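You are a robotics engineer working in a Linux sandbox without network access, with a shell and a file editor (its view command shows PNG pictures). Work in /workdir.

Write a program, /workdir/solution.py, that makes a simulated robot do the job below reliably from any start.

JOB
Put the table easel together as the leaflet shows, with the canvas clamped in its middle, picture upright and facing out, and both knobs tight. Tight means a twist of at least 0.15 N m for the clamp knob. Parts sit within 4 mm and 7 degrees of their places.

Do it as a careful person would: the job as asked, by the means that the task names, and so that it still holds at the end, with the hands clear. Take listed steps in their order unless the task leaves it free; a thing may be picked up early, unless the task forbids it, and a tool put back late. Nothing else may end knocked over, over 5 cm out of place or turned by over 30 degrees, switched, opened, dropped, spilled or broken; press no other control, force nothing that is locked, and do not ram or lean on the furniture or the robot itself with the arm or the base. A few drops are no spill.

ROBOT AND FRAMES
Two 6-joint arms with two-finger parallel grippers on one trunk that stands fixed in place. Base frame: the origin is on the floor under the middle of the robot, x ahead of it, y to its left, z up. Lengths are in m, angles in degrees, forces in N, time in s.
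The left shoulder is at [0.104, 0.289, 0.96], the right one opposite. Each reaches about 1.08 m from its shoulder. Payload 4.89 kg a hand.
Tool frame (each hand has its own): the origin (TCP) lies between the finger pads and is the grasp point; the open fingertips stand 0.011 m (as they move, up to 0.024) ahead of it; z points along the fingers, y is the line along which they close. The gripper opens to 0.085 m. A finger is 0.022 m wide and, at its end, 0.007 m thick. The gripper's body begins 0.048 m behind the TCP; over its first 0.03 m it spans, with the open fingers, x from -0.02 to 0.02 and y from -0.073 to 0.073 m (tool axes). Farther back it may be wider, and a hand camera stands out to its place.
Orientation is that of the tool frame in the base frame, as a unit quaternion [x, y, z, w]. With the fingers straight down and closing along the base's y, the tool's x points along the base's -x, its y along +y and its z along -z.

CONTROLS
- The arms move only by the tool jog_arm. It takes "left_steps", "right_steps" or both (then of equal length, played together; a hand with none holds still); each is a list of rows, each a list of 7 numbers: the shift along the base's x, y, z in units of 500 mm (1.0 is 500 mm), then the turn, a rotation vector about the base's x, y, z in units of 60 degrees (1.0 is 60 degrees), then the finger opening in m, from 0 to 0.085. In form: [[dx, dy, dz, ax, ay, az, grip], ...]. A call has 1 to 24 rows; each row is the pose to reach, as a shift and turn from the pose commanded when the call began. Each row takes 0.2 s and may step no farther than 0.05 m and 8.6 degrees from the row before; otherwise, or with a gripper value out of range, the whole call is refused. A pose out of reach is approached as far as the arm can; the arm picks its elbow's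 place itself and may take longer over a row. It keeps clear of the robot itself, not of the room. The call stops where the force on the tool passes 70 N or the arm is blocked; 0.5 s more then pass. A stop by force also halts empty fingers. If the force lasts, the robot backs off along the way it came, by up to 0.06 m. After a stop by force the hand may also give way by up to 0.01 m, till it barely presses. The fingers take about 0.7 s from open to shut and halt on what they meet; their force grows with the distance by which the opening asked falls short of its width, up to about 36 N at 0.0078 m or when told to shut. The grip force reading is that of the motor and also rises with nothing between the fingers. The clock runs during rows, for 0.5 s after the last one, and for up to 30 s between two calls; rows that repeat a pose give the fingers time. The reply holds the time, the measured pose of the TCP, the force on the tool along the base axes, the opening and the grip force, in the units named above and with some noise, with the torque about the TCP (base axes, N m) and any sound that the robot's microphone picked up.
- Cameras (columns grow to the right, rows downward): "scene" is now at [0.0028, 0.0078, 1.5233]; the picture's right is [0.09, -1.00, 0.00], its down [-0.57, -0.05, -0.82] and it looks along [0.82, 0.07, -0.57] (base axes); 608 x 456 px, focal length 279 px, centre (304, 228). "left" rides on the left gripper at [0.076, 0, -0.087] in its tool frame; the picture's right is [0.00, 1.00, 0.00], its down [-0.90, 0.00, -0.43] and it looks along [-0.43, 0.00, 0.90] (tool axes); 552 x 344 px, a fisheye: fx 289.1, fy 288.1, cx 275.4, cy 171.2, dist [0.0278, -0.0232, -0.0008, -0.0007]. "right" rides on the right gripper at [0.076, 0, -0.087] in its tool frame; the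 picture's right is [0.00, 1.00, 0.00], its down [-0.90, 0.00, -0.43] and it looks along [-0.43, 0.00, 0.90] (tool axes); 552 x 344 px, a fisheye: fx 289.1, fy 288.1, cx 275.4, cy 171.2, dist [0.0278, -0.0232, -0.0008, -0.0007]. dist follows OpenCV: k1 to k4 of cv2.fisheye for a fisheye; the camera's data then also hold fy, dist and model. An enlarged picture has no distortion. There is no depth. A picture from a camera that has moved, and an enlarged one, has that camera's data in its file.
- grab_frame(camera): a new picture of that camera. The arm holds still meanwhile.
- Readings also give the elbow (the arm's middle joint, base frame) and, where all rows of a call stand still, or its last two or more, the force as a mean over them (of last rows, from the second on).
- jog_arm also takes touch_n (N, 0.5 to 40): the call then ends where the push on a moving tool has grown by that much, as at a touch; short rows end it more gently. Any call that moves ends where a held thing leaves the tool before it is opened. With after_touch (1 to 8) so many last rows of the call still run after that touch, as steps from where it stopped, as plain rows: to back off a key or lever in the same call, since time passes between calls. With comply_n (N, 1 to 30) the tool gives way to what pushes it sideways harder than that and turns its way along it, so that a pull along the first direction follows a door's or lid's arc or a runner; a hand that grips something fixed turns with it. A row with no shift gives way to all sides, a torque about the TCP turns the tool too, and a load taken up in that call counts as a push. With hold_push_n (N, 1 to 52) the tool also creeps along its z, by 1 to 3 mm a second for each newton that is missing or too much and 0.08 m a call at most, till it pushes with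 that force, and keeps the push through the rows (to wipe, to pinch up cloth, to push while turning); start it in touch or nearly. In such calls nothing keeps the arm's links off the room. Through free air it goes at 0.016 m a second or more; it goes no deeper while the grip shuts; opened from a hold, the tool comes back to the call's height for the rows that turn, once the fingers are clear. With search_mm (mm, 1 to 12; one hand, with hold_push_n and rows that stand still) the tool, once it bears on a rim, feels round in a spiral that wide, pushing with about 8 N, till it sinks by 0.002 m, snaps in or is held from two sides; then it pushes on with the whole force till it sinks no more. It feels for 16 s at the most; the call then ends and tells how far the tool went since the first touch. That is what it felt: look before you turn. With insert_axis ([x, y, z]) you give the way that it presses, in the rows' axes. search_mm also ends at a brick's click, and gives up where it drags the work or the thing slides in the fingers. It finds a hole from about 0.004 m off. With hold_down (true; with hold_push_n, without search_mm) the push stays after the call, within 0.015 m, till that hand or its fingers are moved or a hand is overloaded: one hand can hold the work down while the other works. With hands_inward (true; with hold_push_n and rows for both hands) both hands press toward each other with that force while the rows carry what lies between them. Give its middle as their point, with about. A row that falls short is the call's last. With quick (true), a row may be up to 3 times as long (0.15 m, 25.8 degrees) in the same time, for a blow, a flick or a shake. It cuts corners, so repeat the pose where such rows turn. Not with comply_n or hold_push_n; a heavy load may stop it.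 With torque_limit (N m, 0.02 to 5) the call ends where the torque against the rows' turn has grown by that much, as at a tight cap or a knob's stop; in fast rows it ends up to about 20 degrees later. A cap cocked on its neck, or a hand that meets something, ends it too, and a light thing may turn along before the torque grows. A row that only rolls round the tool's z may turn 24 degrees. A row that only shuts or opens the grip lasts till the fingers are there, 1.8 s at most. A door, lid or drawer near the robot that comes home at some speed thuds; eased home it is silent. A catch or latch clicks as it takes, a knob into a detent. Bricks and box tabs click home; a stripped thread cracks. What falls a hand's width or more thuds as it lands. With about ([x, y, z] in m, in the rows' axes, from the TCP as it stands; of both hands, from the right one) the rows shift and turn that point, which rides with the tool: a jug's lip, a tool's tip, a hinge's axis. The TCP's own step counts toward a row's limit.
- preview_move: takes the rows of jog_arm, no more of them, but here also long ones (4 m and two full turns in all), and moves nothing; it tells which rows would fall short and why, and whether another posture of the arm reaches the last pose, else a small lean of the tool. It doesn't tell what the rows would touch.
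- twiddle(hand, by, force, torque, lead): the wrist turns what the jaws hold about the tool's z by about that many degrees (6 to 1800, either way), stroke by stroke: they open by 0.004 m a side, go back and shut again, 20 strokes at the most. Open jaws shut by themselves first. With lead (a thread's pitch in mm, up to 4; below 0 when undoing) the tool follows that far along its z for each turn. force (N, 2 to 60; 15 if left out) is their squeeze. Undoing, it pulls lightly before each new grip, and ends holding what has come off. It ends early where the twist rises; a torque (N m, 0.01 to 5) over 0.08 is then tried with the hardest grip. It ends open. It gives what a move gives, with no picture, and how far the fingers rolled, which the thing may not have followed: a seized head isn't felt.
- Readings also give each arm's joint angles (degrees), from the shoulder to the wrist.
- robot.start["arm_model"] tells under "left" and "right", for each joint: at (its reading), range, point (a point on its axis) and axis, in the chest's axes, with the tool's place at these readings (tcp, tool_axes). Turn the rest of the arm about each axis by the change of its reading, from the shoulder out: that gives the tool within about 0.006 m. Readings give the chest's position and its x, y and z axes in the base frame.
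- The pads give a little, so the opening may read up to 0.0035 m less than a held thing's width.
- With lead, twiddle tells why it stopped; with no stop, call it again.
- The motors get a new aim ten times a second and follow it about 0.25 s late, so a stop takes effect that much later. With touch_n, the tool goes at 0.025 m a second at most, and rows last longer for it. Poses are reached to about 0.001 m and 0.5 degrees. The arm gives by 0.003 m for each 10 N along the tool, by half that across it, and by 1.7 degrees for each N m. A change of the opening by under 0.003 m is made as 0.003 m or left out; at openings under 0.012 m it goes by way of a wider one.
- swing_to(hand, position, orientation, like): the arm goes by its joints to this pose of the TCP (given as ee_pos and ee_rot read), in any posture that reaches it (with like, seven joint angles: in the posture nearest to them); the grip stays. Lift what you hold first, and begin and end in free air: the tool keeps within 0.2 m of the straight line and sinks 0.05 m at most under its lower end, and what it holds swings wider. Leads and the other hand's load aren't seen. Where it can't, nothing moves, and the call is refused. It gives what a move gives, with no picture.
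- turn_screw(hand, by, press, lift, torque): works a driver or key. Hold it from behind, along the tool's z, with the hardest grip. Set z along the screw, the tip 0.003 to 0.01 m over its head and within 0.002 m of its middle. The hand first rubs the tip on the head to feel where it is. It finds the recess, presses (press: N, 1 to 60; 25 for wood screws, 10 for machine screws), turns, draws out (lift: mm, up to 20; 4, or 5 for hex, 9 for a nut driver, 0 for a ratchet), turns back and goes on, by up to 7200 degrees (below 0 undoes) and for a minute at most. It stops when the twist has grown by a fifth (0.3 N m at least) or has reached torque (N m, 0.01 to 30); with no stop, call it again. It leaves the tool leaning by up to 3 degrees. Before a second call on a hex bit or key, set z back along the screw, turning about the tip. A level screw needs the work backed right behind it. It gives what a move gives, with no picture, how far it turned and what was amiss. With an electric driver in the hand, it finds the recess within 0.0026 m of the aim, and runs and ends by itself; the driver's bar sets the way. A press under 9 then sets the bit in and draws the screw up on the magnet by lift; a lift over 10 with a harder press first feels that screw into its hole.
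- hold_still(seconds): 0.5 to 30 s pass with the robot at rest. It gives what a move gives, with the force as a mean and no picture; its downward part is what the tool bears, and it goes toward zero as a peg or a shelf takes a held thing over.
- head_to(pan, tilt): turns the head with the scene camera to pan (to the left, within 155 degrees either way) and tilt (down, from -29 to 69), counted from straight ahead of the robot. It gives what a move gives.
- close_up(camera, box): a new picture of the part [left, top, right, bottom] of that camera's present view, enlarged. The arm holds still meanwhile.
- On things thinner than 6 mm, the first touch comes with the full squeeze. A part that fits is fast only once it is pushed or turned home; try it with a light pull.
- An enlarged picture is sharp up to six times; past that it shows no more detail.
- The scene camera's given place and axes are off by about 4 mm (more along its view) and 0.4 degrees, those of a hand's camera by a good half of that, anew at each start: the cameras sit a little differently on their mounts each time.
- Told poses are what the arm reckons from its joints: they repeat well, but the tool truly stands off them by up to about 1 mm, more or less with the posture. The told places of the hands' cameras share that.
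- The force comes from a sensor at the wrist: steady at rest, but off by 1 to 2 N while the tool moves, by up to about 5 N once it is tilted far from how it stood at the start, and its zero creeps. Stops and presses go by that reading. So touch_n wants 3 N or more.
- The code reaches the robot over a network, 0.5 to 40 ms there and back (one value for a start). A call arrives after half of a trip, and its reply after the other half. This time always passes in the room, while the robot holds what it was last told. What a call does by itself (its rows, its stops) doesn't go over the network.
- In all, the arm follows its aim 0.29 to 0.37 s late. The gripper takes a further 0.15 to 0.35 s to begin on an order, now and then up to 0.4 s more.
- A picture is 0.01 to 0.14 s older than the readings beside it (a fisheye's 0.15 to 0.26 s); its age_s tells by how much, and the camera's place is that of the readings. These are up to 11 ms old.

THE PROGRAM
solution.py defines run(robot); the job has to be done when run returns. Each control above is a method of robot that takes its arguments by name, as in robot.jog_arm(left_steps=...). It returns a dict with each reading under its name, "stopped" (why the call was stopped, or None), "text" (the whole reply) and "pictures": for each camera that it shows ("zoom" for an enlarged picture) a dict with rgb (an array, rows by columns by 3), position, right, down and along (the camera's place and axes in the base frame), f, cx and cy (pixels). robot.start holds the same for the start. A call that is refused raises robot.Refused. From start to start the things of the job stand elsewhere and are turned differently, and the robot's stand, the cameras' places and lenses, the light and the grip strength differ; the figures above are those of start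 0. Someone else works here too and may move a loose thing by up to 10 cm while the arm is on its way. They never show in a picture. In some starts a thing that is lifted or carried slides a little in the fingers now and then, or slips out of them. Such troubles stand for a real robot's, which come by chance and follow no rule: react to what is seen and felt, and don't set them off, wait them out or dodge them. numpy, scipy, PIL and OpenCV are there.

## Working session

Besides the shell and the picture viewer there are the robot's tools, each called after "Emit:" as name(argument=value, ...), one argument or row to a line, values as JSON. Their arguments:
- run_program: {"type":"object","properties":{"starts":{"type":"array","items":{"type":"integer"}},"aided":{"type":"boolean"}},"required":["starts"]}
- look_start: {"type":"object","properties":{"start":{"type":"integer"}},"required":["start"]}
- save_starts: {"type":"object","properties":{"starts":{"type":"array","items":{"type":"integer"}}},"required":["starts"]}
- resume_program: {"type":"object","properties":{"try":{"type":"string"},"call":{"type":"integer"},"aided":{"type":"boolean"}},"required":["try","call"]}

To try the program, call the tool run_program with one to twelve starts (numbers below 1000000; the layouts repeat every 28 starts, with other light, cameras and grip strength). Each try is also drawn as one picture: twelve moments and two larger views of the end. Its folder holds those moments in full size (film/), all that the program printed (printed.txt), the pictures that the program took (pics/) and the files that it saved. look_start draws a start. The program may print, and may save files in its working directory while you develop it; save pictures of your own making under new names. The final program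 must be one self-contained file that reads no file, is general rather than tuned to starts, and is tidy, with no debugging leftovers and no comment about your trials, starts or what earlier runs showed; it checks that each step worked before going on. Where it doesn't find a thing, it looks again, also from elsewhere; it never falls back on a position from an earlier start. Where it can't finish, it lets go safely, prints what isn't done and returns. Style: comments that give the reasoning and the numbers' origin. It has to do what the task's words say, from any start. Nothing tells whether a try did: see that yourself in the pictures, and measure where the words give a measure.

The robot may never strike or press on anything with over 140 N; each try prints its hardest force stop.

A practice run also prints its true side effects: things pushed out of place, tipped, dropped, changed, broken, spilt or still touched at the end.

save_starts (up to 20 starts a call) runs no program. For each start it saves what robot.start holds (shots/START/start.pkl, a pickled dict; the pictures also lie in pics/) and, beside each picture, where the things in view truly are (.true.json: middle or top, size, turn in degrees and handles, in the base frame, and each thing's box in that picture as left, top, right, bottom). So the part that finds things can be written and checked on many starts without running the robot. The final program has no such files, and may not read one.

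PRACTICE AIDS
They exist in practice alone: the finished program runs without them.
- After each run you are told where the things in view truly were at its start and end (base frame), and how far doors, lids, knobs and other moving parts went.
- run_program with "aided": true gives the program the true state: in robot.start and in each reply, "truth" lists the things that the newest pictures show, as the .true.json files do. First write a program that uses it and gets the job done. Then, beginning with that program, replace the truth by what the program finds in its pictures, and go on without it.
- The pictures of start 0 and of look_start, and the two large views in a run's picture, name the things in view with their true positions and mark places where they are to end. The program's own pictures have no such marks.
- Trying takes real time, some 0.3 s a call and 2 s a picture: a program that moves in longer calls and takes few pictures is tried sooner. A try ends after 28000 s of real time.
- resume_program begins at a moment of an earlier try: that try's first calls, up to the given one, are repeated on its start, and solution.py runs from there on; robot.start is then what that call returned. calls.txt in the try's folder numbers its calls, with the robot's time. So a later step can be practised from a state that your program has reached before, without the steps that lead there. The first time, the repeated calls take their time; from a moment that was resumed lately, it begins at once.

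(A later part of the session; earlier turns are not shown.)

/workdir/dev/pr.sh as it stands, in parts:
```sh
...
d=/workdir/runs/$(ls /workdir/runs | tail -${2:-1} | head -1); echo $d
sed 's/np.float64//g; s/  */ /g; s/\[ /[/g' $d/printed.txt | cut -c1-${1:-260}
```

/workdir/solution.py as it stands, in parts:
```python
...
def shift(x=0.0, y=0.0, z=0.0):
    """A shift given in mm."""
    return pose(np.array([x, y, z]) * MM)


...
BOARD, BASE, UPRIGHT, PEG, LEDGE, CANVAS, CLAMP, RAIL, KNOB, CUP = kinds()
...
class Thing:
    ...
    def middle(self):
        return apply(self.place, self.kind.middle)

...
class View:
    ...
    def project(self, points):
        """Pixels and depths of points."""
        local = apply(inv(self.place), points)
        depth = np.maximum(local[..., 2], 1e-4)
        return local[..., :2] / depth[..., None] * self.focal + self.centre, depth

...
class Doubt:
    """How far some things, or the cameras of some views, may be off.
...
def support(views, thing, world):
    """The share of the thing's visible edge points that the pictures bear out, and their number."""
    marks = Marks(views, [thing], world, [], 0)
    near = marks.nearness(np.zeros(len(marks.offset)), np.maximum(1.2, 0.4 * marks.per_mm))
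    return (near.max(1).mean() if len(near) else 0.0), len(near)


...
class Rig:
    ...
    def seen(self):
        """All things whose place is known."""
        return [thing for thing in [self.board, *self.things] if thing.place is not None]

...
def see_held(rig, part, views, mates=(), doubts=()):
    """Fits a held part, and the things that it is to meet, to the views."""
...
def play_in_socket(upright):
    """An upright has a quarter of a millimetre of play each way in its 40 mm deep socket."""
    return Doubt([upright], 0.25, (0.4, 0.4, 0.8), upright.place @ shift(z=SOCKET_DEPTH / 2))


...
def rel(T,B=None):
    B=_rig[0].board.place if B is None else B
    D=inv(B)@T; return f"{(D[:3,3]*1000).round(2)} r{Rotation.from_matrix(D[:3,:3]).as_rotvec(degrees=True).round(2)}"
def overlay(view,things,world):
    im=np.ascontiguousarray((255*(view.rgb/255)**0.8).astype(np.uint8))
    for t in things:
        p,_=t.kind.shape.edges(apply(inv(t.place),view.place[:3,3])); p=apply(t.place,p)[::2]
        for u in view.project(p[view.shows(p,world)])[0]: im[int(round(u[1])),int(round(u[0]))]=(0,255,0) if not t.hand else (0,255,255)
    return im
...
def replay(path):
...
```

View /workdir/pics/m.png

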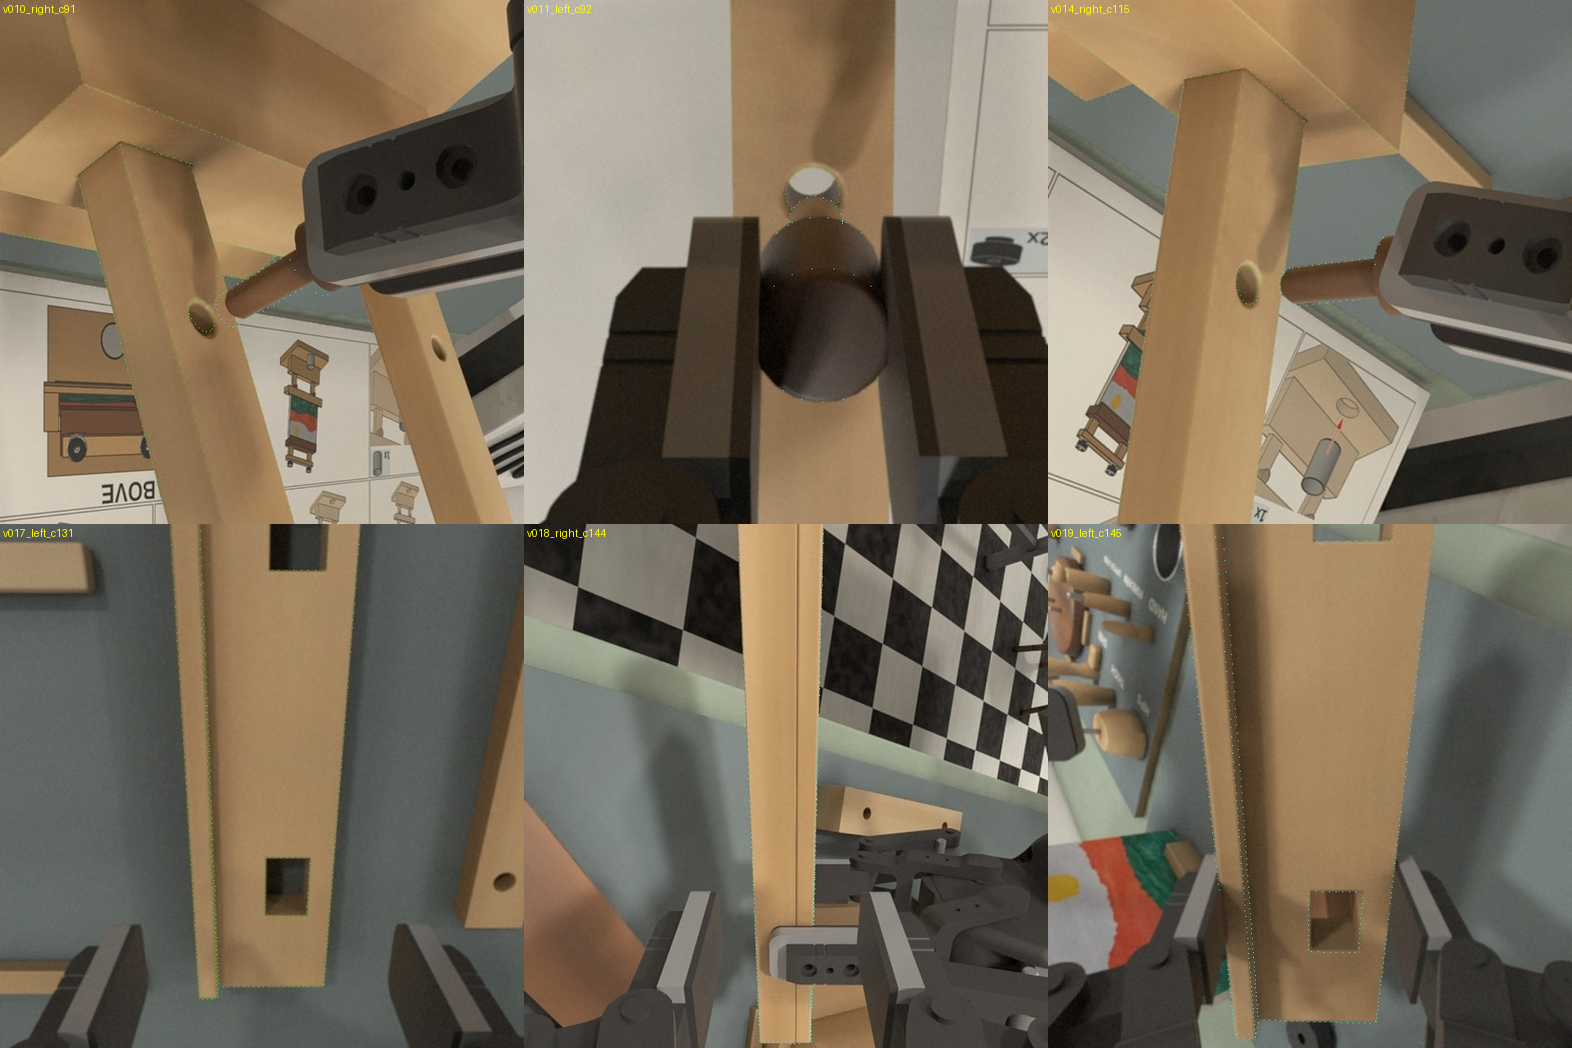

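```bash
cd /workdir/dev && cat > q5.py <<'E'
import sys; sys.path.insert(0,'/workdir')
import solution as S
from solution import *
from PIL import Image
S.SAVE=False
rig,views,idx=replay(sys.argv[1]); part,*mates=[rig.things[i] for i in idx]
P0=part.place.copy()
doubts = [Doubt(views[:1], 1, 0.1), Doubt(views[1:2], 0.5, 0.1), Doubt(views[2:], 0.5, 0.05)]
doubts += [play_in_socket(mate) for mate in mates if mate.kind is UPRIGHT]
see_held(rig,part,views,mates,doubts); print(rel(part.place,P0)); print([d.step for d in doubts])
P1=part.place
for dz in np.arange(-1,4.1,.5):
    part.place=P1@shift(z=dz); print(dz,[np.round(support([v],part,rig.seen()),2) for v in views[:2]])
part.place=P0
for d in doubts[:3]: pass
ims=[]
for v in views[:2]:
    im=overlay(v,[part,*mates],rig.seen()); c=v.project(part.middle())[0].astype(int)
    ims.append(cv2.resize(im[c[1]-120:c[1]+120,c[0]-120:c[0]+120],None,fx=3,fy=3,interpolation=cv2.INTER_CUBIC))
Image.fromarray(np.hstack(ims)).save('/workdir/pics/m.png')
E
python3 q5.py /workdir/runs/012_start18/r010_peg.pkl | sed 's/np.float64//g'; python3 q5.py /workdir/runs/012_start18/r014_peg.pkl | sed 's/np.float64//g'|head -3;  python3 q5.py /workdir/runs/012_start18/r010_peg.pkl >/dev/null
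```

```text
[201s c0] see_held 0.7 [(0.58, 81.0), (0.87, 60.0), (0.0, 0.0)] grasp [ 4.56  0.14 32.54] r[  -0.1  -164.39    0.69]
[ 1.15  0.13 -1.93] r[ 0.48 -0.61  0.  ]
[array([-0.7 ,  0.86,  0.39,  0.13, -0.28, -0.39]), array([ 0.73,  0.1 ,  2.21,  0.1 ,  0.14, -0.1 ]), array([ 0.38, -0.21, -0.07,  0.37,  0.62,  0.31]), array([-0.18, -0.48, -1.05, -0.02,  0.99,  0.74])]
-1.0 [array([ 0.52, 89.  ]), array([ 0.77, 59.  ])]
-0.5 [array([ 0.57, 86.  ]), array([ 0.84, 59.  ])]
0.0 [array([ 0.58, 81.  ]), array([ 0.87, 60.  ])]
0.5 [array([ 0.58, 79.  ]), array([ 0.81, 60.  ])]
1.0 [array([ 0.6, 74. ]), array([ 0.68, 60.  ])]
1.5 [array([ 0.66, 72.  ]), array([ 0.54, 61.  ])]
2.0 [array([ 0.77, 73.  ]), array([ 0.45, 61.  ])]
2.5 [array([ 0.78, 70.  ]), array([ 0.42, 61.  ])]
3.0 [array([ 0.73, 68.  ]), array([ 0.41, 61.  ])]
3.5 [array([ 0.69, 68.  ]), array([ 0.4, 60. ])]
4.0 [array([ 0.69, 65.  ]), array([ 0.4, 61. ])]
[252s c0] see_held 0.8 [(0.74, 75.0), (0.86, 58.0), (0.0, 0.0)] grasp [ 5.05  0.32 30.6 ] r[  -0.2  -163.93    1.33]
[1.02 0.18 0.05] r[ 0.93 -1.07  0.02]
[array([-1.71, -0.  , -0.13, -0.26,  0.73,  0.05]), array([ 0.99,  0.71,  0.54, -0.24,  0.28, -0.03]), array([ 0.33, -0.57,  0.31,  0.44,  0.43, -0.17]), array([ 0.28,  0.21,  1.17, -0.11,  1.42,  1.13])]
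```

View /workdir/pics/m.png

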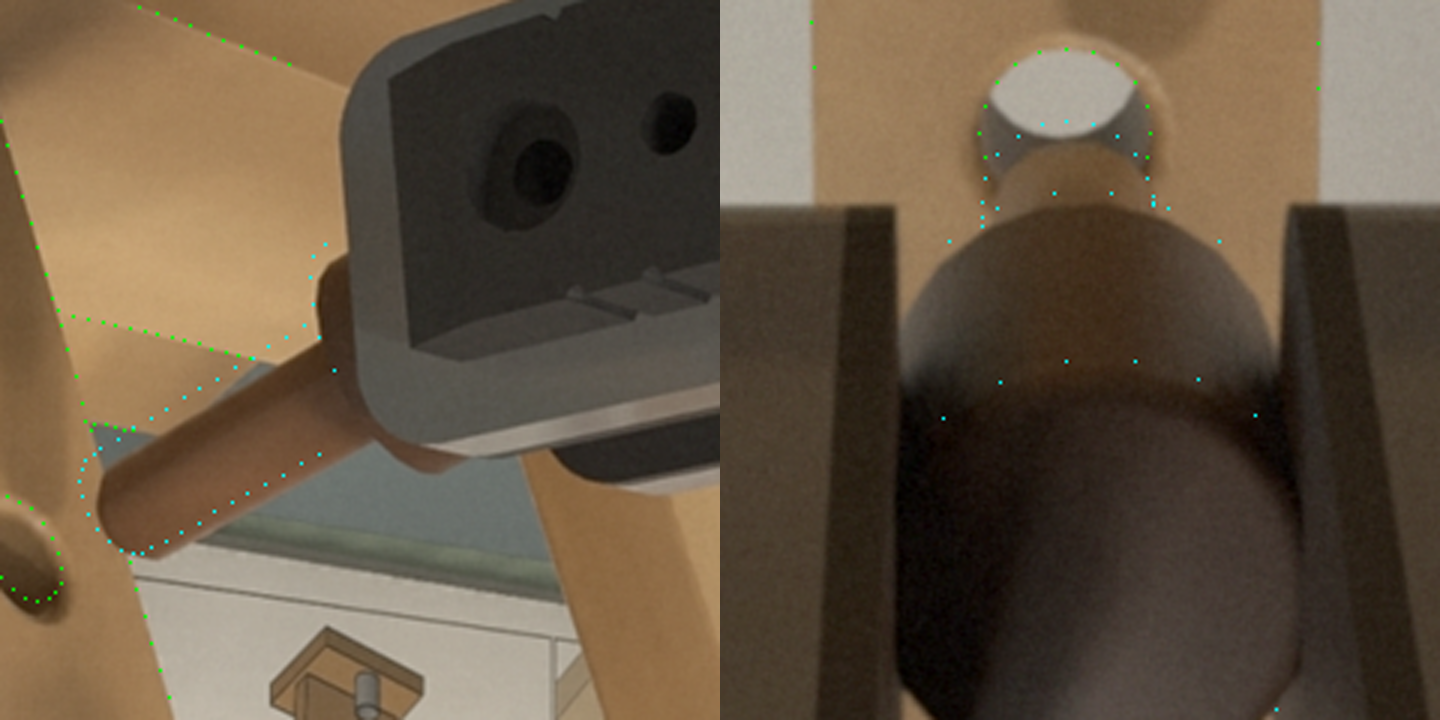

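```bash
cd /workdir/dev; ls -la; wc -l s*.py; nproc; free -g
```

```text
total 208
drwxr-xr-x 2 agent agent  4096 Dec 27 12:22 .
drwxr-xr-x 7 agent agent  4096 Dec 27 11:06 ..
-rw-r--r-- 1 agent agent  6087 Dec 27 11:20 ba.py
-rw-r--r-- 1 agent agent  1771 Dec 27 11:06 base0.py
-rw-r--r-- 1 agent agent   190 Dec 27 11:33 build.py
-rw-r--r-- 1 agent agent  4718 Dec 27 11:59 dbg.py
-rw-r--r-- 1 agent agent   854 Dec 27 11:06 e1.py
-rw-r--r-- 1 agent agent  2815 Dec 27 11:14 e2.py
-rw-r--r-- 1 agent agent  1999 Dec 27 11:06 kin.py
-rw-r--r-- 1 agent agent  6261 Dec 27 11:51 layouts.json
-rw-r--r-- 1 agent agent   895 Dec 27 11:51 layouts.py
-rw-r--r-- 1 agent agent  1414 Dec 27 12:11 m1.py
-rw-r--r-- 1 agent agent  2908 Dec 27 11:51 mock.py
-rw-r--r-- 1 agent agent   723 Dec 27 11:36 mont.py
-rwxr-xr-x 1 agent agent   191 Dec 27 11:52 pr.sh
-rw-r--r-- 1 agent agent   515 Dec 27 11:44 q1.py
-rw-r--r-- 1 agent agent   893 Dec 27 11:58 q2.py
-rw-r--r-- 1 agent agent  1189 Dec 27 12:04 q3.py
-rw-r--r-- 1 agent agent   704 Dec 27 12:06 q4.py
-rw-r--r-- 1 agent agent   960 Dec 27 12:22 q5.py
-rw-r--r-- 1 agent agent  2160 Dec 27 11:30 s0_head.py
-rw-r--r-- 1 agent agent  6577 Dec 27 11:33 s1_shape.py
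-rw-r--r-- 1 agent agent  7445 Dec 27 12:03 s2_parts.py
-rw-r--r-- 1 agent agent  4989 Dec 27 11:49 s3_arm.py
-rw-r--r-- 1 agent agent 10588 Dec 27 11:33 s4_vision.py
-rw-r--r-- 1 agent agent 12553 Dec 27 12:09 s5_rig.py
-rw-r--r-- 1 agent agent  4634 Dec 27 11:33 s6_survey.py
-rw-r--r-- 1 agent agent 15253 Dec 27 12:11 s7_handle.py
-rw-r--r-- 1 agent agent 10848 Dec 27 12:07 s8_easel.py
-rw-r--r-- 1 agent agent   530 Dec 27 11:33 t1.py
-rw-r--r-- 1 agent agent  3172 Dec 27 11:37 t2.py
-rw-r--r-- 1 agent agent  2415 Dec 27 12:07 t3.py
-rw-r--r-- 1 agent agent   791 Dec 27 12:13 t4.py
-rw-r--r-- 1 agent agent   549 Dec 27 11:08 tri.py
   81 s0_head.py
  142 s1_shape.py
  146 s2_parts.py
   93 s3_arm.py
  215 s4_vision.py
  260 s5_rig.py
   87 s6_survey.py
  306 s7_handle.py
  213 s8_easel.py
 1543 total
2
               total        used        free      shared  buff/cache   available
Mem:               3           0           3           0           0           3
Swap:              0           0           0
```

```bash
cd /workdir/dev; cat s0_head.py s1_shape.py s2_parts.py
```

```text
"""Puts the table easel together, in the order of its leaflet."""
import functools
import itertools

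import cv2
import numpy as np
from scipy.spatial.distance import cdist
from scipy.spatial.transform import Rotation

MM = 0.001
X, Y, Z = np.eye(3)


# ---------------------------------------------------------------------------
# Poses (4 x 4 matrices, lengths in m, angles in degrees)
# ---------------------------------------------------------------------------

def unit(v):
    v = np.asarray(v, float)
    return v / np.linalg.norm(v, axis=-1, keepdims=True)


def pose(place=(0, 0, 0), axes=np.eye(3)):
    T = np.eye(4)
    T[:3, :3], T[:3, 3] = axes, place
    return T


def shift(x=0.0, y=0.0, z=0.0):
    """A shift given in mm."""
    return pose(np.array([x, y, z]) * MM)


def turn(axis, degrees):
    return pose(axes=Rotation.from_rotvec(unit(axis) * degrees, degrees=True).as_matrix())


def frame(place, z, y):
    """The pose with this z axis whose y axis is nearest to y."""
    z = unit(z)
    y = unit(y - z * np.dot(y, z))
    return pose(place, np.column_stack([np.cross(y, z), y, z]))


def inv(T):
    return pose(-T[:3, :3].T @ T[:3, 3], T[:3, :3].T)


def apply(T, points):
    return np.asarray(points) @ T[:3, :3].T + T[:3, 3]


def moved(T, by):
    """T shifted along the axes that it is given in."""
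    return pose(T[:3, 3] + by, T[:3, :3])


def twist(step):
    """A small motion: a shift and a rotation vector (radians)."""
    return pose(step[:3], Rotation.from_rotvec(step[3:]).as_matrix())


def rotation_between(A, B):
    """The rotation vector (degrees) that takes A's axes to B's."""
    return Rotation.from_matrix(B[:3, :3] @ A[:3, :3].T).as_rotvec(degrees=True)


def gap(A, B):
    """Distance (m) and angle (degrees) between two poses."""
    return np.linalg.norm(A[:3, 3] - B[:3, 3]), np.linalg.norm(rotation_between(A, B))


def between(A, B, share):
    spin = Rotation.from_rotvec(rotation_between(A, B) * share, degrees=True).as_matrix()
    return pose(A[:3, 3] + share * (B[:3, 3] - A[:3, 3]), spin @ A[:3, :3])


def angle(a, b):
    return np.degrees(np.arccos(np.clip(unit(a) @ unit(b), -1, 1)))


# ---------------------------------------------------------------------------
# Shapes: solids (for collisions and for what hides what) and edges (to be seen)
# ---------------------------------------------------------------------------

class Shape:
    """A rigid thing made of boxes and cylinders. Its builders take mm."""

    def __init__(self):
        self.boxes, self.cylinders = [], []     # (pose, half sizes); cylinders run along z
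        self.points, self.tangents = np.zeros((0, 3)), np.zeros((0, 3))

    def _edge(self, points, tangents, at):
        self.points = np.vstack([self.points, apply(at, points * MM)])
        self.tangents = np.vstack([self.tangents, tangents @ at[:3, :3].T])

    def line(self, a, b, at=np.eye(4)):
        """Edge points 1 mm apart; the last millimetre at a corner is left out."""
        a, b = np.array(a, float), np.array(b, float)
        length = np.linalg.norm(b - a)
        share = np.linspace(1, length - 1, max(2, round(length) - 1))[:, None] / length
        self._edge(a + share * (b - a), np.tile(unit(b - a), (len(share), 1)), at)
        return self

    def rect(self, xs, ys, z, at=np.eye(4)):
        for x in xs:
            self.line((x, ys[0], z), (x, ys[1], z), at)
        for y in ys:
            self.line((xs[0], y, z), (xs[1], y, z), at)
        return self

    def ring(self, radius, z, at=np.eye(4)):
        a = np.linspace(0, 2 * np.pi, max(40, round(6 * radius)), endpoint=False)
        self._edge(np.column_stack([radius * np.cos(a), radius * np.sin(a), 0 * a + z]),
                   np.column_stack([-np.sin(a), np.cos(a), 0 * a]), at)
        return self

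    def box(self, xs, ys, zs, at=np.eye(4), edges=True):
        span = np.array([xs, ys, zs], float)
        self.boxes.append((at @ shift(*span.mean(1)), np.ptp(span, axis=1) / 2 * MM))
        if edges:
            for z in zs:
                self.rect(xs, ys, z, at)
            for x, y in itertools.product(xs, ys):
                self.line((x, y, zs[0]), (x, y, zs[1]), at)
        return self

    def cylinder(self, radius, zs, rims=(0, 1)):
        half = np.array([radius, radius, (zs[1] - zs[0]) / 2]) * MM
        self.cylinders.append((shift(z=np.mean(zs)), half))
        for end in rims:
            self.ring(radius, zs[end])
        return self

    def edges(self, eye):
        """Edge points and tangents, with the cylinders' outlines as seen from eye."""
        points, tangents = [self.points], [self.tangents]
        for at, (radius, _, half) in self.cylinders:
            bearing = np.arctan2(eye[1], eye[0])
            spread = np.arccos(min(1, radius / max(np.hypot(eye[0], eye[1]), 1e-6)))
            z = at[2, 3] + np.arange(-half + MM, half - 0.5 * MM, 0.7 * MM)
            for a in (bearing - spread, bearing + spread):
                points.append(np.column_stack([0 * z + radius * np.cos(a),
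                                               0 * z + radius * np.sin(a), z]))
                tangents.append(np.tile(Z, (len(z), 1)))
        return np.vstack(points), np.vstack(tangents)

    def hides(self, eye, points):
        """Which of the points (own frame) this shape hides from eye."""
        hidden = np.zeros(len(points), bool)
        for round_, solids in ((False, self.boxes), (True, self.cylinders)):
            for at, half in solids:
                half = half - 0.3 * MM          # so that a solid's own near edges stay in sight
                start = apply(inv(at), eye)
                way = apply(inv(at), points) - start + 1e-12
                ends = np.sort([(-half - start) / way, (half - start) / way], axis=0)
                enter, leave = ends[0].max(1), ends[1].min(1)
                if round_:
                    a, b = (way[:, :2] ** 2).sum(1), way[:, :2] @ start[:2]
                    root = b * b - a * (start[:2] @ start[:2] - half[0] ** 2)
                    root = np.sqrt(np.maximum(root, 0))
                    enter = np.maximum(enter, (-b - root) / a)
                    leave = np.minimum(leave, (-b + root) / a)
                hidden |= (enter < leave) & (enter < 1) & (leave > 0)
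        return hidden

    def balls(self):
        """Balls (x, y, z, radius) that fill the shape, to stand for it while it is carried."""
        balls = []
        for at, half in self.boxes + self.cylinders:
            radius = min(half.min(), 20 * MM)
            steps = [np.linspace(radius - h, h - radius, int((h - radius) / (5 * MM) + 1.9))
                     for h in half]
            centres = apply(at, list(itertools.product(*steps)))
            balls.append(np.column_stack([centres, np.full(len(centres), radius)]))
        return np.vstack(balls)

    def corners(self):
        signs = np.array(list(itertools.product((-1, 1), repeat=3)))
        return np.vstack([apply(at, signs * half) for at, half in self.boxes + self.cylinders])


class Solids:
    """Placed shapes, stacked so that many balls can be tested against them at once."""

    def __init__(self, placed):
        solids = [(T @ at, half, round_) for shape, T in placed
                  for round_, group in ((False, shape.boxes), (True, shape.cylinders))
                  for at, half in group]
        self.into = np.array([inv(at)[:3] for at, _, _ in solids])
        self.half = np.array([half for _, half, _ in solids])
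        self.round = np.array([round_ for _, _, round_ in solids])

    def distances(self, balls):
        """For each ball the distance to the nearest solid; negative where they overlap."""
        local = np.abs(self.into[:, :, :3] @ balls[:, :3].T + self.into[:, :, 3:])
        local[self.round, 0] = np.hypot(local[self.round, 0], local[self.round, 1])
        local[self.round, 1] = 0
        out = local - self.half[:, :, None]
        distance = np.sqrt((np.maximum(out, 0) ** 2).sum(1)) + np.minimum(out.max(1), 0)
        return distance.min(0) - balls[:, 3]

    def clearance(self, balls):
        return self.distances(balls).min()


def placed_balls(T, balls):
    return np.column_stack([apply(T, balls[:, :3]), balls[:, 3]])


def ball_clearance(a, b):
    return (cdist(a[:, :3], b[:, :3]) - a[:, 3:] - b[:, 3]).min()


def balls_hide(balls, eye, points):
    """Which of the points the balls hide from eye. A camera's own housing hides nothing."""
    centres = balls[:, :3] - eye
    length = np.linalg.norm(points - eye, axis=1)[:, None]
    along = (points - eye) / length @ centres.T
    across = (centres ** 2).sum(1) - along ** 2
    return ((across < balls[:, 3] ** 2) & (along > 15 * MM) & (along < length)).any(1)


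# ---------------------------------------------------------------------------
# The kit and its table. All sizes are in mm, measured by triangulation in
# enlarged pictures. Each part is drawn as it sits in the easel: x to the back,
# y to the left, z up along the uprights.
# ---------------------------------------------------------------------------

BOARD_HEIGHT = 0.742                        # the parts board's top over the floor, m
TABLE = -12                                 # the table's top, from the board's top
SPAN = 55                                   # from the easel's middle to each upright
BLOCK = shift(51.6, 0, 65.3) @ turn(Y, 10)  # top of the base's leaning block, between its sockets
CUP_RECESS = shift(-22.2, 0, 21)            # middle of the recess's rim in the base
SOCKET_DEPTH, RECESS_DEPTH = 40, 8
UPRIGHT_LENGTH, STUD_END, PEG_HOLE = 274.2, 300, 78
PEG_HEAD, PEG_PIN = 18, 22
BAR = 16                                    # thickness of the ledge and the clamp without the lip
CANVAS_HEIGHT, RAIL_THICKNESS, KNOB_HEIGHT, CUP_HEIGHT = 130, 12, 16, 42
ALONG_HOLE = turn(Y, -90)                   # turns a z axis to point out of an upright's front


class Pinch:
    """Two opposite faces that the pads can take.

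    at: their middle, with y from one face to the other; size: their extent along at's x and z.
    """

    def __init__(self, width, at, size):
        self.width, self.at, self.size = width * MM, at, np.array(size) * MM


def box_pinch(axis, xs, ys, zs):
    span = np.array([xs, ys, zs], float)
    at = shift(*span.mean(1)) @ (turn(Z, 90), np.eye(4), turn(X, 90))[axis]
    size = np.abs(at[:3, :3].T @ np.ptp(span, axis=1))
    return Pinch(size[1], at, size[[0, 2]])


def round_pinches(radius, zs, by_ends):
    """A cylinder is taken across any diameter, on a strip 4 mm wide, or by its two ends."""
    middle, length = shift(z=np.mean(zs)), zs[1] - zs[0]
    pinches = [Pinch(2 * radius, middle @ turn(Z, a), (4, length)) for a in range(0, 180, 15)]
    if by_ends:
        pinches.append(Pinch(by_ends, shift(z=zs[1] - by_ends / 2) @ turn(X, 90), (radius, radius)))
    return pinches


class Kind:
    """A sort of part: its shape, where it can be taken, and the turns that leave it the same."""

    def __init__(self, name, shape, pinches=(), turns=(0,)):
        self.name, self.shape, self.pinches = name, shape, pinches
        self.twins = [turn(Z, a) for a in turns]
        self.round = len(turns) > 2
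        self.corners, self.balls = shape.corners(), shape.balls()
        self.middle = (self.corners.min(0) + self.corners.max(0)) / 2
        self.solids = Solids([(shape, np.eye(4))])


def bar_with_lip(name, half_length, plain, lipped, lip):
    """The ledge and the clamp: a bar with two slots and a lip along its front.

    plain, lipped and lip are the heights of its two faces and of the lip's edge.
    """
    front, inner, back, ys = -32.5, -25.7, 16.1, (-half_length, half_length)
    shape = Shape().box((front, back), ys, (0, BAR), edges=False)
    shape.box((front, inner), ys, sorted((plain, lip)), edges=False)
    profile = [(front, plain), (back, plain), (back, lipped), (inner, lipped), (inner, lip),
               (front, lip)]
    for (x, z), (next_x, next_z) in zip(profile, profile[1:] + profile[:1]):
        shape.line((x, ys[0], z), (x, ys[1], z))
        for y in ys:
            shape.line((x, y, z), (next_x, y, next_z))
    for y, z in itertools.product((-SPAN, SPAN), (0, BAR)):
        shape.rect((-7.9, 7.9), (y - 11.9, y + 11.9), z)
    return Kind(name, shape, [box_pinch(0, (front, back), ys, (0, BAR)),
                              box_pinch(2, (front, inner), ys, sorted((plain, lip))),
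                              box_pinch(2, (inner + 3, back), ys, (0, BAR))])


def kinds():
    any_turn = range(0, 360, 15)

    board = Shape().box((-160, 160), (-410, 410), (TABLE, 0))
    board.box((-135, -105), (-75, 75), (0, 28))                     # holder of the pegs
    board.box((9.3, 24.7), (-320, -220), (0, 7))                    # batten for the clamp
    for xs in ((88.5, 100.2), (119.8, 131.5)):                      # rack of the canvas
        board.box(xs, (-330, -230), (0, 22))
    for x in (-75, 75):                                             # battens under the uprights
        board.box((x - 6, x + 6), (125, 225), (0, 8))

    base = Shape().box((-52.1, 124.7), (-94.9, 94.9), (1, 21))
    base.box((-18, 18), (-84.9, 84.9), (-50, 0), BLOCK).ring(20.5, 0, CUP_RECESS)
    for y in (-SPAN, SPAN):
        base.rect((-7.15, 7.15), (y - 11.2, y + 11.2), 0, BLOCK)

    wood = (-6.9, 6.9), (-10.9, 10.9), (0, UPRIGHT_LENGTH)
    upright = Shape().box(*wood).cylinder(3, (UPRIGHT_LENGTH, STUD_END), rims=(1,))
    for face in (-6.9, 6.9):
        upright.ring(3.7, face, shift(z=PEG_HOLE) @ ALONG_HOLE)

    peg = Shape().cylinder(7, (0, PEG_HEAD)).cylinder(3.5, (0.3 - PEG_PIN, 0), rims=(0,))

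    bar = (-11, 11), (-75, 75), (0, RAIL_THICKNESS)
    rail = Shape().box(*bar)
    for y, z in itertools.product((-SPAN, SPAN), (0, RAIL_THICKNESS)):
        rail.ring(3.75, z, shift(y=y))

    sheet = (-8, 8), (-80, 80), (0, CANVAS_HEIGHT)
    knob = Shape().cylinder(13.8, (4, KNOB_HEIGHT)).cylinder(8, (0, 4), rims=(0,))
    knob.ring(3.2, KNOB_HEIGHT).ring(3.2, 0)
    return (Kind("board", board), Kind("base", base),
            Kind("upright", upright, [box_pinch(axis, *wood) for axis in (1, 0)], (0, 180)),
            Kind("peg", peg, round_pinches(7, (0, PEG_HEAD), None), any_turn),
            bar_with_lip("ledge", 100, 0, BAR, 23),
            Kind("canvas", Shape().box(*sheet), [box_pinch(0, *sheet)]),
            bar_with_lip("clamp", 78, BAR, 0, -7),
            Kind("top rail", rail, [box_pinch(axis, *bar) for axis in (0, 2)], (0, 180)),
            Kind("knob", knob, round_pinches(13.8, (4, KNOB_HEIGHT), KNOB_HEIGHT), any_turn),
            Kind("cup", Shape().cylinder(20, (0, CUP_HEIGHT)),
                 round_pinches(20, (0, CUP_HEIGHT), CUP_HEIGHT), any_turn))


BOARD, BASE, UPRIGHT, PEG, LEDGE, CANVAS, CLAMP, RAIL, KNOB, CUP = kinds()

# Where the board's holders present the parts, from the middle of its top. These
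# are first guesses: each part is looked at before it is taken.
PRESENTED = [(BASE, shift()),
             (UPRIGHT, shift(-150, 145, 15) @ turn(Y, 90)),
             (UPRIGHT, shift(-150, 205, 15) @ turn(Y, 90)),
             (PEG, shift(-120, -50, 28)), (PEG, shift(-120, 50, 28)),
             (LEDGE, shift(-30, 284.3) @ turn(Z, 90)),
             (CANVAS, shift(110, -280)),
             (RAIL, shift(-30, 365) @ turn(Z, 90))]

# What else stands about the board and is to be kept clear of.
ROOM = Shape()
ROOM.box((-187, 385), (-1300, 450), (-80, TABLE), edges=False)              # table
ROOM.box((380, 600), (-1300, 1300), (-80, 1200), edges=False)               # wall
ROOM.box((-900, 385), (480, 1300), (-80, 60), edges=False)                  # side table, laden
for leaflet_ys in ((5, 440), (-1260, -820)):                                # leaning leaflets
    ROOM.box((0, 15), leaflet_ys, (0, 310), shift(166, 0, TABLE) @ turn(Y, 27), edges=False)
ROOM.box((-162, 162), (-1300, -433), (TABLE, 1), edges=False)               # the other kit's board
ROOM.box((-42, -18), (-500, -472), (0, 46), edges=False)                    # ... and its parts
ROOM.box((48, 92), (-510, -442), (0, 72), edges=False)
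ROOM.box((-135, 95), (-1300, -534), (0, 102), edges=False)
```

```bash
cd /workdir/dev; cat s3_arm.py s4_vision.py
```

```text
# ---------------------------------------------------------------------------
# The arms: lengths from robot.start["arm_model"], outlines from pictures of one
# hand taken by the other. Joint angles are the six that move, in degrees.
# ---------------------------------------------------------------------------

OTHER = {"left": "right", "right": "left"}
SIDE = {"left": 1, "right": -1}
UPPER_ARM, FOREARM, WRIST_OUT, WRIST_ON, WRIST_TO_TCP = 0.425, 0.392, 0.134, 0.100, 0.242
WIDE_OPEN = 0.085
# The joints' ranges, less a reserve; the elbow never quite straight, the wrist never flipped.
JOINT_LOW = np.array([-80, -40, 13, -40, 12, -171])
JOINT_HIGH = np.array([80, 100, 155, 255, 165, 171])


def arm_root(hand):
    return np.array([0.06, SIDE[hand] * 0.42, 0.96])


def solve_arm(hand, T):
    """Joint angles for tool poses (..., 4, 4); NaN where the arm can't take the pose."""
    side, x, z = SIDE[hand], T[..., :3, 0], T[..., :3, 2]
    wrist = T[..., :3, 3] - WRIST_TO_TCP * z - arm_root(hand)
    with np.errstate(invalid="ignore"):
        heading = (np.arctan2(wrist[..., 1], wrist[..., 0])
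                   + side * np.arcsin(WRIST_OUT / np.hypot(wrist[..., 0], wrist[..., 1])))
        ahead = np.stack([np.cos(heading), np.sin(heading), 0 * heading], -1)
        q5 = np.arccos(-side * (z * np.cross(Z, ahead)).sum(-1))
        pitch = np.arctan2((z * ahead).sum(-1), z[..., 2]) - np.pi / 2
        link = np.sin(pitch)[..., None] * ahead + np.cos(pitch)[..., None] * Z
        far, high = ((wrist - WRIST_ON * link) * ahead).sum(-1), (wrist - WRIST_ON * link)[..., 2]
        q3 = np.arccos((far ** 2 + high ** 2 - UPPER_ARM ** 2 - FOREARM ** 2)
                       / (2 * UPPER_ARM * FOREARM))
    q2 = np.arctan2(far, high) - np.arctan2(FOREARM * np.sin(q3), UPPER_ARM + FOREARM * np.cos(q3))
    q4 = (q2 + q3 + np.pi / 2 - pitch + 1.3) % (2 * np.pi) - 1.3
    q6 = -side * np.arctan2((x * np.cross(link, z)).sum(-1), -(x * link).sum(-1))
    q = np.degrees(np.stack([-side * heading, q2, q3, q4, q5, q6], -1))
    return np.where(((q >= JOINT_LOW) & (q <= JOINT_HIGH)).all(-1, keepdims=True), q, np.nan)


def strain(q):
    """Grows as joints near their ends or a singular posture; infinite out of reach."""
    reserve = np.minimum(q - JOINT_LOW, JOINT_HIGH - q)
    return np.nan_to_num((np.maximum(0, 1 - reserve / 25) ** 2).sum(-1), nan=np.inf)


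def arm_at(hand, q):
    """The tool's pose at these joint angles, and balls round the links with 5 mm to spare."""
    side = SIDE[hand]
    q1, q2, q3, q4, q5, q6 = np.radians(q)
    ahead = np.array([np.cos(q1), -side * np.sin(q1), 0])
    inward = np.array([-np.sin(q1), -side * np.cos(q1), 0])

    def leaning(from_vertical):
        return np.sin(from_vertical) * ahead + np.cos(from_vertical) * Z

    link = leaning(q2 + q3 - q4 + np.pi / 2)
    elbow = arm_root(hand) + UPPER_ARM * leaning(q2)
    forearm_end = elbow + FOREARM * leaning(q2 + q3)
    corner = forearm_end + WRIST_OUT * inward
    wrist = corner + WRIST_ON * link
    z = np.sin(q5) * leaning(q2 + q3 - q4 + np.pi) + np.cos(q5) * inward
    x = -np.cos(q6) * link + side * np.sin(q6) * np.cross(z, link)
    capsules = [(arm_root(hand) + 0.138 * inward, elbow + 0.138 * inward, 0.068, 6),
                (elbow, forearm_end, 0.052, 10),
                (forearm_end, forearm_end, 0.069, 1),
                (forearm_end - 0.02 * inward, corner, 0.047, 5),
                (corner - 0.025 * link, wrist, 0.047, 4),
                (wrist - 0.025 * z, wrist + 0.08 * z, 0.045, 4)]
    balls = np.vstack([np.linspace([*a, radius], [*b, radius], n) for a, b, radius, n in capsules])
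    return pose(wrist + WRIST_TO_TCP * z, np.column_stack([x, np.cross(z, x), z])), balls


def fingertip(opening):
    """How far the fingertips stand ahead of the TCP: they swing on links 57 mm long."""
    return 0.011 + 0.055 * (np.sqrt(1 - (opening / 0.1143 - 0.0876) ** 2) - 0.755)


@functools.lru_cache(maxsize=None)
def hand_balls(opening):
    """Balls that fill the gripper and its camera at this opening, in the tool's frame."""
    tip, half, share = fingertip(opening) / MM, opening / 2 / MM, opening / WIDE_OPEN
    finger = [(x, half + 3.5, tip - z, 3.5) for x in (-7.5, 0, 7.5) for z in (3.5, 11, 18, 26, 34)]
    finger += [(x, half + y, tip - 1.2, 1.2) for x in (-9.8, 9.8) for y in (1.2, 5.8)]
    finger += [(x, half + 8.5, tip - z, 5.5) for x in (-3, 3) for z in (12, 21, 30)]
    for x in (-1, 1):
        finger += list(np.linspace((7 * x, half + 15 + 8 * share, tip - 48, 9),
                                   (8 * x, 60 + 5 * share, -72 - 18 * share, 10), 5))
        finger += list(np.linspace((11 * x, half + 8, tip - 45, 7), (13 * x, 14, -78, 7), 4))
    body = [(0, 0, -69, 20), (0, 24, -88, 22), (0, -24, -88, 22), (0, 0, -132, 41), (0, 0, -155, 41),
            (82, 0, -105, 20), (55, 0, -119, 10), (-44, 8, -103, 18), (-44, -8, -103, 18)]
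    return np.vstack([finger, np.array(finger) * (1, -1, 1, 1), body]) * MM


# ---------------------------------------------------------------------------
# Seeing: the edges of the known shapes are fitted to enlarged pictures
# ---------------------------------------------------------------------------

class Thing:
    """A part in the room. While a hand holds it, grasp is the tool's pose in the part's frame."""

    def __init__(self, kind, place=None):
        self.kind, self.place = kind, place
        self.hand = self.grasp = self.pinch = None
        self.fitted = False

    def middle(self):
        return apply(self.place, self.kind.middle)

    def corners(self):
        return apply(self.place, self.kind.corners)


def camera_pose(picture):
    axes = np.column_stack([picture["right"], picture["down"], picture["along"]])
    return pose(picture["position"], Rotation.from_matrix(axes).as_matrix())


class View:
    """An enlarged (hence undistorted) picture, and where the robot's own body was in it."""

    def __init__(self, camera, picture, correction, robot_balls):
        self.camera, self.robot_balls = camera, robot_balls
        self.place = camera_pose(picture) @ correction
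        self.focal = picture["f"]
        self.centre = np.array([picture["cx"], picture["cy"]]) - 0.5
        self.rgb = np.asarray(picture["rgb"])[..., :3].astype(np.float32)
        # The root makes edges in shade count about as much as edges in the light.
        self.tones = cv2.GaussianBlur(np.sqrt(self.rgb + 8), (0, 0), 0.8)
        self.size = np.array(self.rgb.shape[1::-1])
        step = self.tones[:, 2:] - self.tones[:, :-2]
        self.grain = max(0.03, np.median(np.linalg.norm(step, axis=2)))

    def project(self, points):
        """Pixels and depths of points."""
        local = apply(inv(self.place), points)
        depth = np.maximum(local[..., 2], 1e-4)
        return local[..., :2] / depth[..., None] * self.focal + self.centre, depth

    def shows(self, points, things):
        """Which of the points are in the picture and hidden by neither robot nor things."""
        pixels, depth = self.project(points)
        shown = (depth > 0.03) & (pixels > 4).all(1) & (pixels < self.size - 5).all(1)
        shown[shown] = in_sight(self.place[:3, 3], points[shown], things, self.robot_balls)
        return shown

    def sample(self, image, pixels):
        pixels = pixels.astype(np.float32)
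        return cv2.remap(image, pixels[..., 0], pixels[..., 1], cv2.INTER_LINEAR,
                         borderMode=cv2.BORDER_REPLICATE)


def in_sight(eye, points, things, robot_balls):
    free = ~balls_hide(robot_balls, eye, points)
    for thing in things:
        if free.any():
            back = inv(thing.place)
            free[free] = ~thing.kind.shape.hides(apply(back, eye), apply(back, points[free]))
    return free


class Doubt:
    """How far some things, or the cameras of some views, may be off.

    mm and degrees are standard deviations along and about the axes of `about`
    (for cameras: their own). The fit finds step, in units of these.
    """

    def __init__(self, members, mm, degrees, about=None):
        self.members = members
        self.sigma = np.r_[np.ones(3) * mm * MM, np.ones(3) * np.radians(degrees)]
        self.step = np.zeros(6)
        self.slight = np.max(mm) <= 0.5 and np.max(degrees) <= 0.3      # needs no search
        self.of_camera = isinstance(members[0], View)
        if about is None and not self.of_camera:
            about = pose(members[0].middle())
        self.about = about

    def motion(self):
        return twist(self.step * self.sigma)

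    def advance(self, step):
        before = inv(self.motion())
        self.step = self.step + step
        for member in self.members:
            if self.of_camera:
                member.place = member.place @ before @ self.motion()
            else:
                member.place = self.about @ self.motion() @ before @ inv(self.about) @ member.place

    def effect(self, view, thing, points, slopes):
        """Pixels by which a unit step moves the thing's edge points across their edges."""
        if (view if self.of_camera else thing) not in self.members:
            return np.zeros((len(points), 6))
        about, sign = (view.place, -1) if self.of_camera else (self.about, 1)
        slopes = slopes @ about[:3, :3]
        return sign * np.hstack([slopes, np.cross(apply(inv(about), points), slopes)]) * self.sigma


class Marks:
    """For the visible edge points of things: the picture's edges that lie across from them."""

    PER_POINT = 4

    def __init__(self, views, things, world, doubts, spread):
        found = [self.of(view, thing, world, doubts, spread) for view in views for thing in things]
        found = [columns for columns in found if columns]
        empty = [np.zeros((0, n)) for n in (6 * len(doubts), self.PER_POINT, self.PER_POINT, 1)]
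        self.effect, self.offset, self.weight, self.per_mm = map(np.vstack, zip(empty, *found))

    def of(self, view, thing, world, doubts, spread):
        points, tangents = thing.kind.shape.edges(apply(inv(thing.place), view.place[:3, 3]))
        points, tangents = apply(thing.place, points), tangents @ thing.place[:3, :3].T
        pixels, depth = view.project(points)
        run = view.project(points + tangents * MM)[0] - pixels
        length = np.linalg.norm(run, axis=1)
        # About one point for each 5 px of edge.
        keep = np.diff(np.cumsum(np.minimum(length / 5, 1)) // 1, prepend=0) > 0
        keep[keep] = view.shows(points[keep], world)
        if not keep.any():
            return None
        points, pixels, depth, run = points[keep], pixels[keep], depth[keep], unit(run[keep])
        across = run[:, ::-1] * (1, -1)
        slopes = np.column_stack([across * view.focal, -((pixels - view.centre) * across).sum(1)])
        slopes = slopes / depth[:, None] @ view.place[:3, :3].T
        effect = np.hstack([doubt.effect(view, thing, points, slopes) for doubt in doubts]
                           + [np.zeros((len(points), 0))])

        reach = np.clip(spread * np.linalg.norm(effect, axis=1), 0, 60)[:, None] + 5
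        offsets = np.arange(-int(reach.max()) - 2, int(reach.max()) + 3.0)
        line = pixels[:, None] + offsets[:, None] * across[:, None]
        tones = sum(view.sample(view.tones, line + aside * run[:, None]) for aside in (-2, 0, 2)) / 3
        change = np.linalg.norm(tones[:, 2:] - tones[:, :-2], axis=2)
        before, at, after = change[:, :-2], change[:, 1:-1], change[:, 2:]
        # Peaks of the change, placed between pixels by a parabola. The faint halo
        # that sharpening leaves beside a strong edge is no edge of its own.
        offset = offsets[2:-2] + 0.5 * (before - after) / np.minimum(before - 2 * at + after, -1e-6)
        nearby = cv2.dilate(at, np.ones((1, 7), np.uint8))
        peak = (at >= before) & (at > after) & (at > 0.3 * nearby) & (np.abs(offsets[2:-2]) <= reach)
        weight = np.where(peak, at ** 2 / (at ** 2 + (3 * view.grain) ** 2), 0)
        best = np.argsort(-weight * np.sqrt(at) / (1 + (offset / reach) ** 2), 1)[:, :self.PER_POINT]
        return (effect, np.take_along_axis(offset, best, 1), np.take_along_axis(weight, best, 1),
                (view.focal * MM / depth)[:, None])

    def nearness(self, moves, blur):
        """How well each edge point, moved by so many pixels, meets each of its marks."""
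        return self.weight * np.exp(-0.5 * ((self.offset - moves[..., None]) / blur) ** 2)

    def refine(self, step, so_far, blur):
        """One round of least squares on the nearest marks, held back by the doubts' sizes."""
        near = self.nearness(self.effect @ step, blur)
        target = np.take_along_axis(self.offset, near.argmax(1)[:, None], 1)[:, 0]
        # Neighbouring points share their errors, so each counts as if it were 1.5 px unsure.
        weighted = self.effect * near.max(1)[:, None] / 1.5 ** 2
        return np.linalg.solve(weighted.T @ self.effect + np.eye(len(step)),
                               weighted.T @ target - so_far)

    def search(self, so_far):
        """The step that fits best among many that are drawn within the doubt."""
        blur = max(2.0, 0.2 * np.median(np.linalg.norm(self.effect, axis=1)))
        random = np.random.default_rng(0)
        steps = random.normal(size=(1200, len(so_far))) * random.uniform(0.2, 1.5, (1200, 1))
        some = slice(None, None, 1 + len(self.effect) // 300)
        misses = self.offset[some] - (steps @ self.effect[some].T)[..., None]
        scores = (self.weight[some] / (1 + (misses / blur) ** 2)).max(2).sum(1)
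        results = []
        for step in [0 * so_far, *steps[np.argsort(-scores)[:12]]]:
            for width in np.geomspace(1.5 * blur, 1.2, 8):
                step = self.refine(step, so_far, width)
            score = self.nearness(self.effect @ step, 1.2).max(1).sum()
            results.append((score - 0.5 * ((step + so_far) ** 2).sum(), step))
        return max(results, key=lambda result: result[0])[1]


def fit(views, things, world, doubts):
    """Moves the doubts' members until the things' edges lie on the pictures' edges.

    The doubts are first searched one by one, in their order, then refined together.
    A camera is searched on the things whose own search isn't still to come.
    """
    loose = [thing for doubt in doubts if not doubt.of_camera and not doubt.slight
             for thing in doubt.members]
    for doubt in doubts:
        if doubt.slight:
            continue
        if doubt.of_camera:
            marks = Marks(doubt.members, [t for t in things if t not in loose], world, [doubt], 3)
        else:
            marks = Marks(views, doubt.members, world, [doubt], 3)
            loose = [thing for thing in loose if thing not in doubt.members]
        if len(marks.effect) >= 10:
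            doubt.advance(marks.search(doubt.step))
    for blurs in ((4, 3, 2.5, 2), (2, 1.5, 1.2, 1, 1)):
        marks = Marks(views, things, world, doubts, 0.3)
        so_far = np.concatenate([doubt.step for doubt in doubts])
        step = 0 * so_far
        for blur in blurs:
            step = marks.refine(step, so_far, blur)
        for doubt, part in zip(doubts, step.reshape(-1, 6)):
            doubt.advance(part)


def support(views, thing, world):
    """The share of the thing's visible edge points that the pictures bear out, and their number."""
    marks = Marks(views, [thing], world, [], 0)
    near = marks.nearness(np.zeros(len(marks.offset)), np.maximum(1.2, 0.4 * marks.per_mm))
    return (near.max(1).mean() if len(near) else 0.0), len(near)
```

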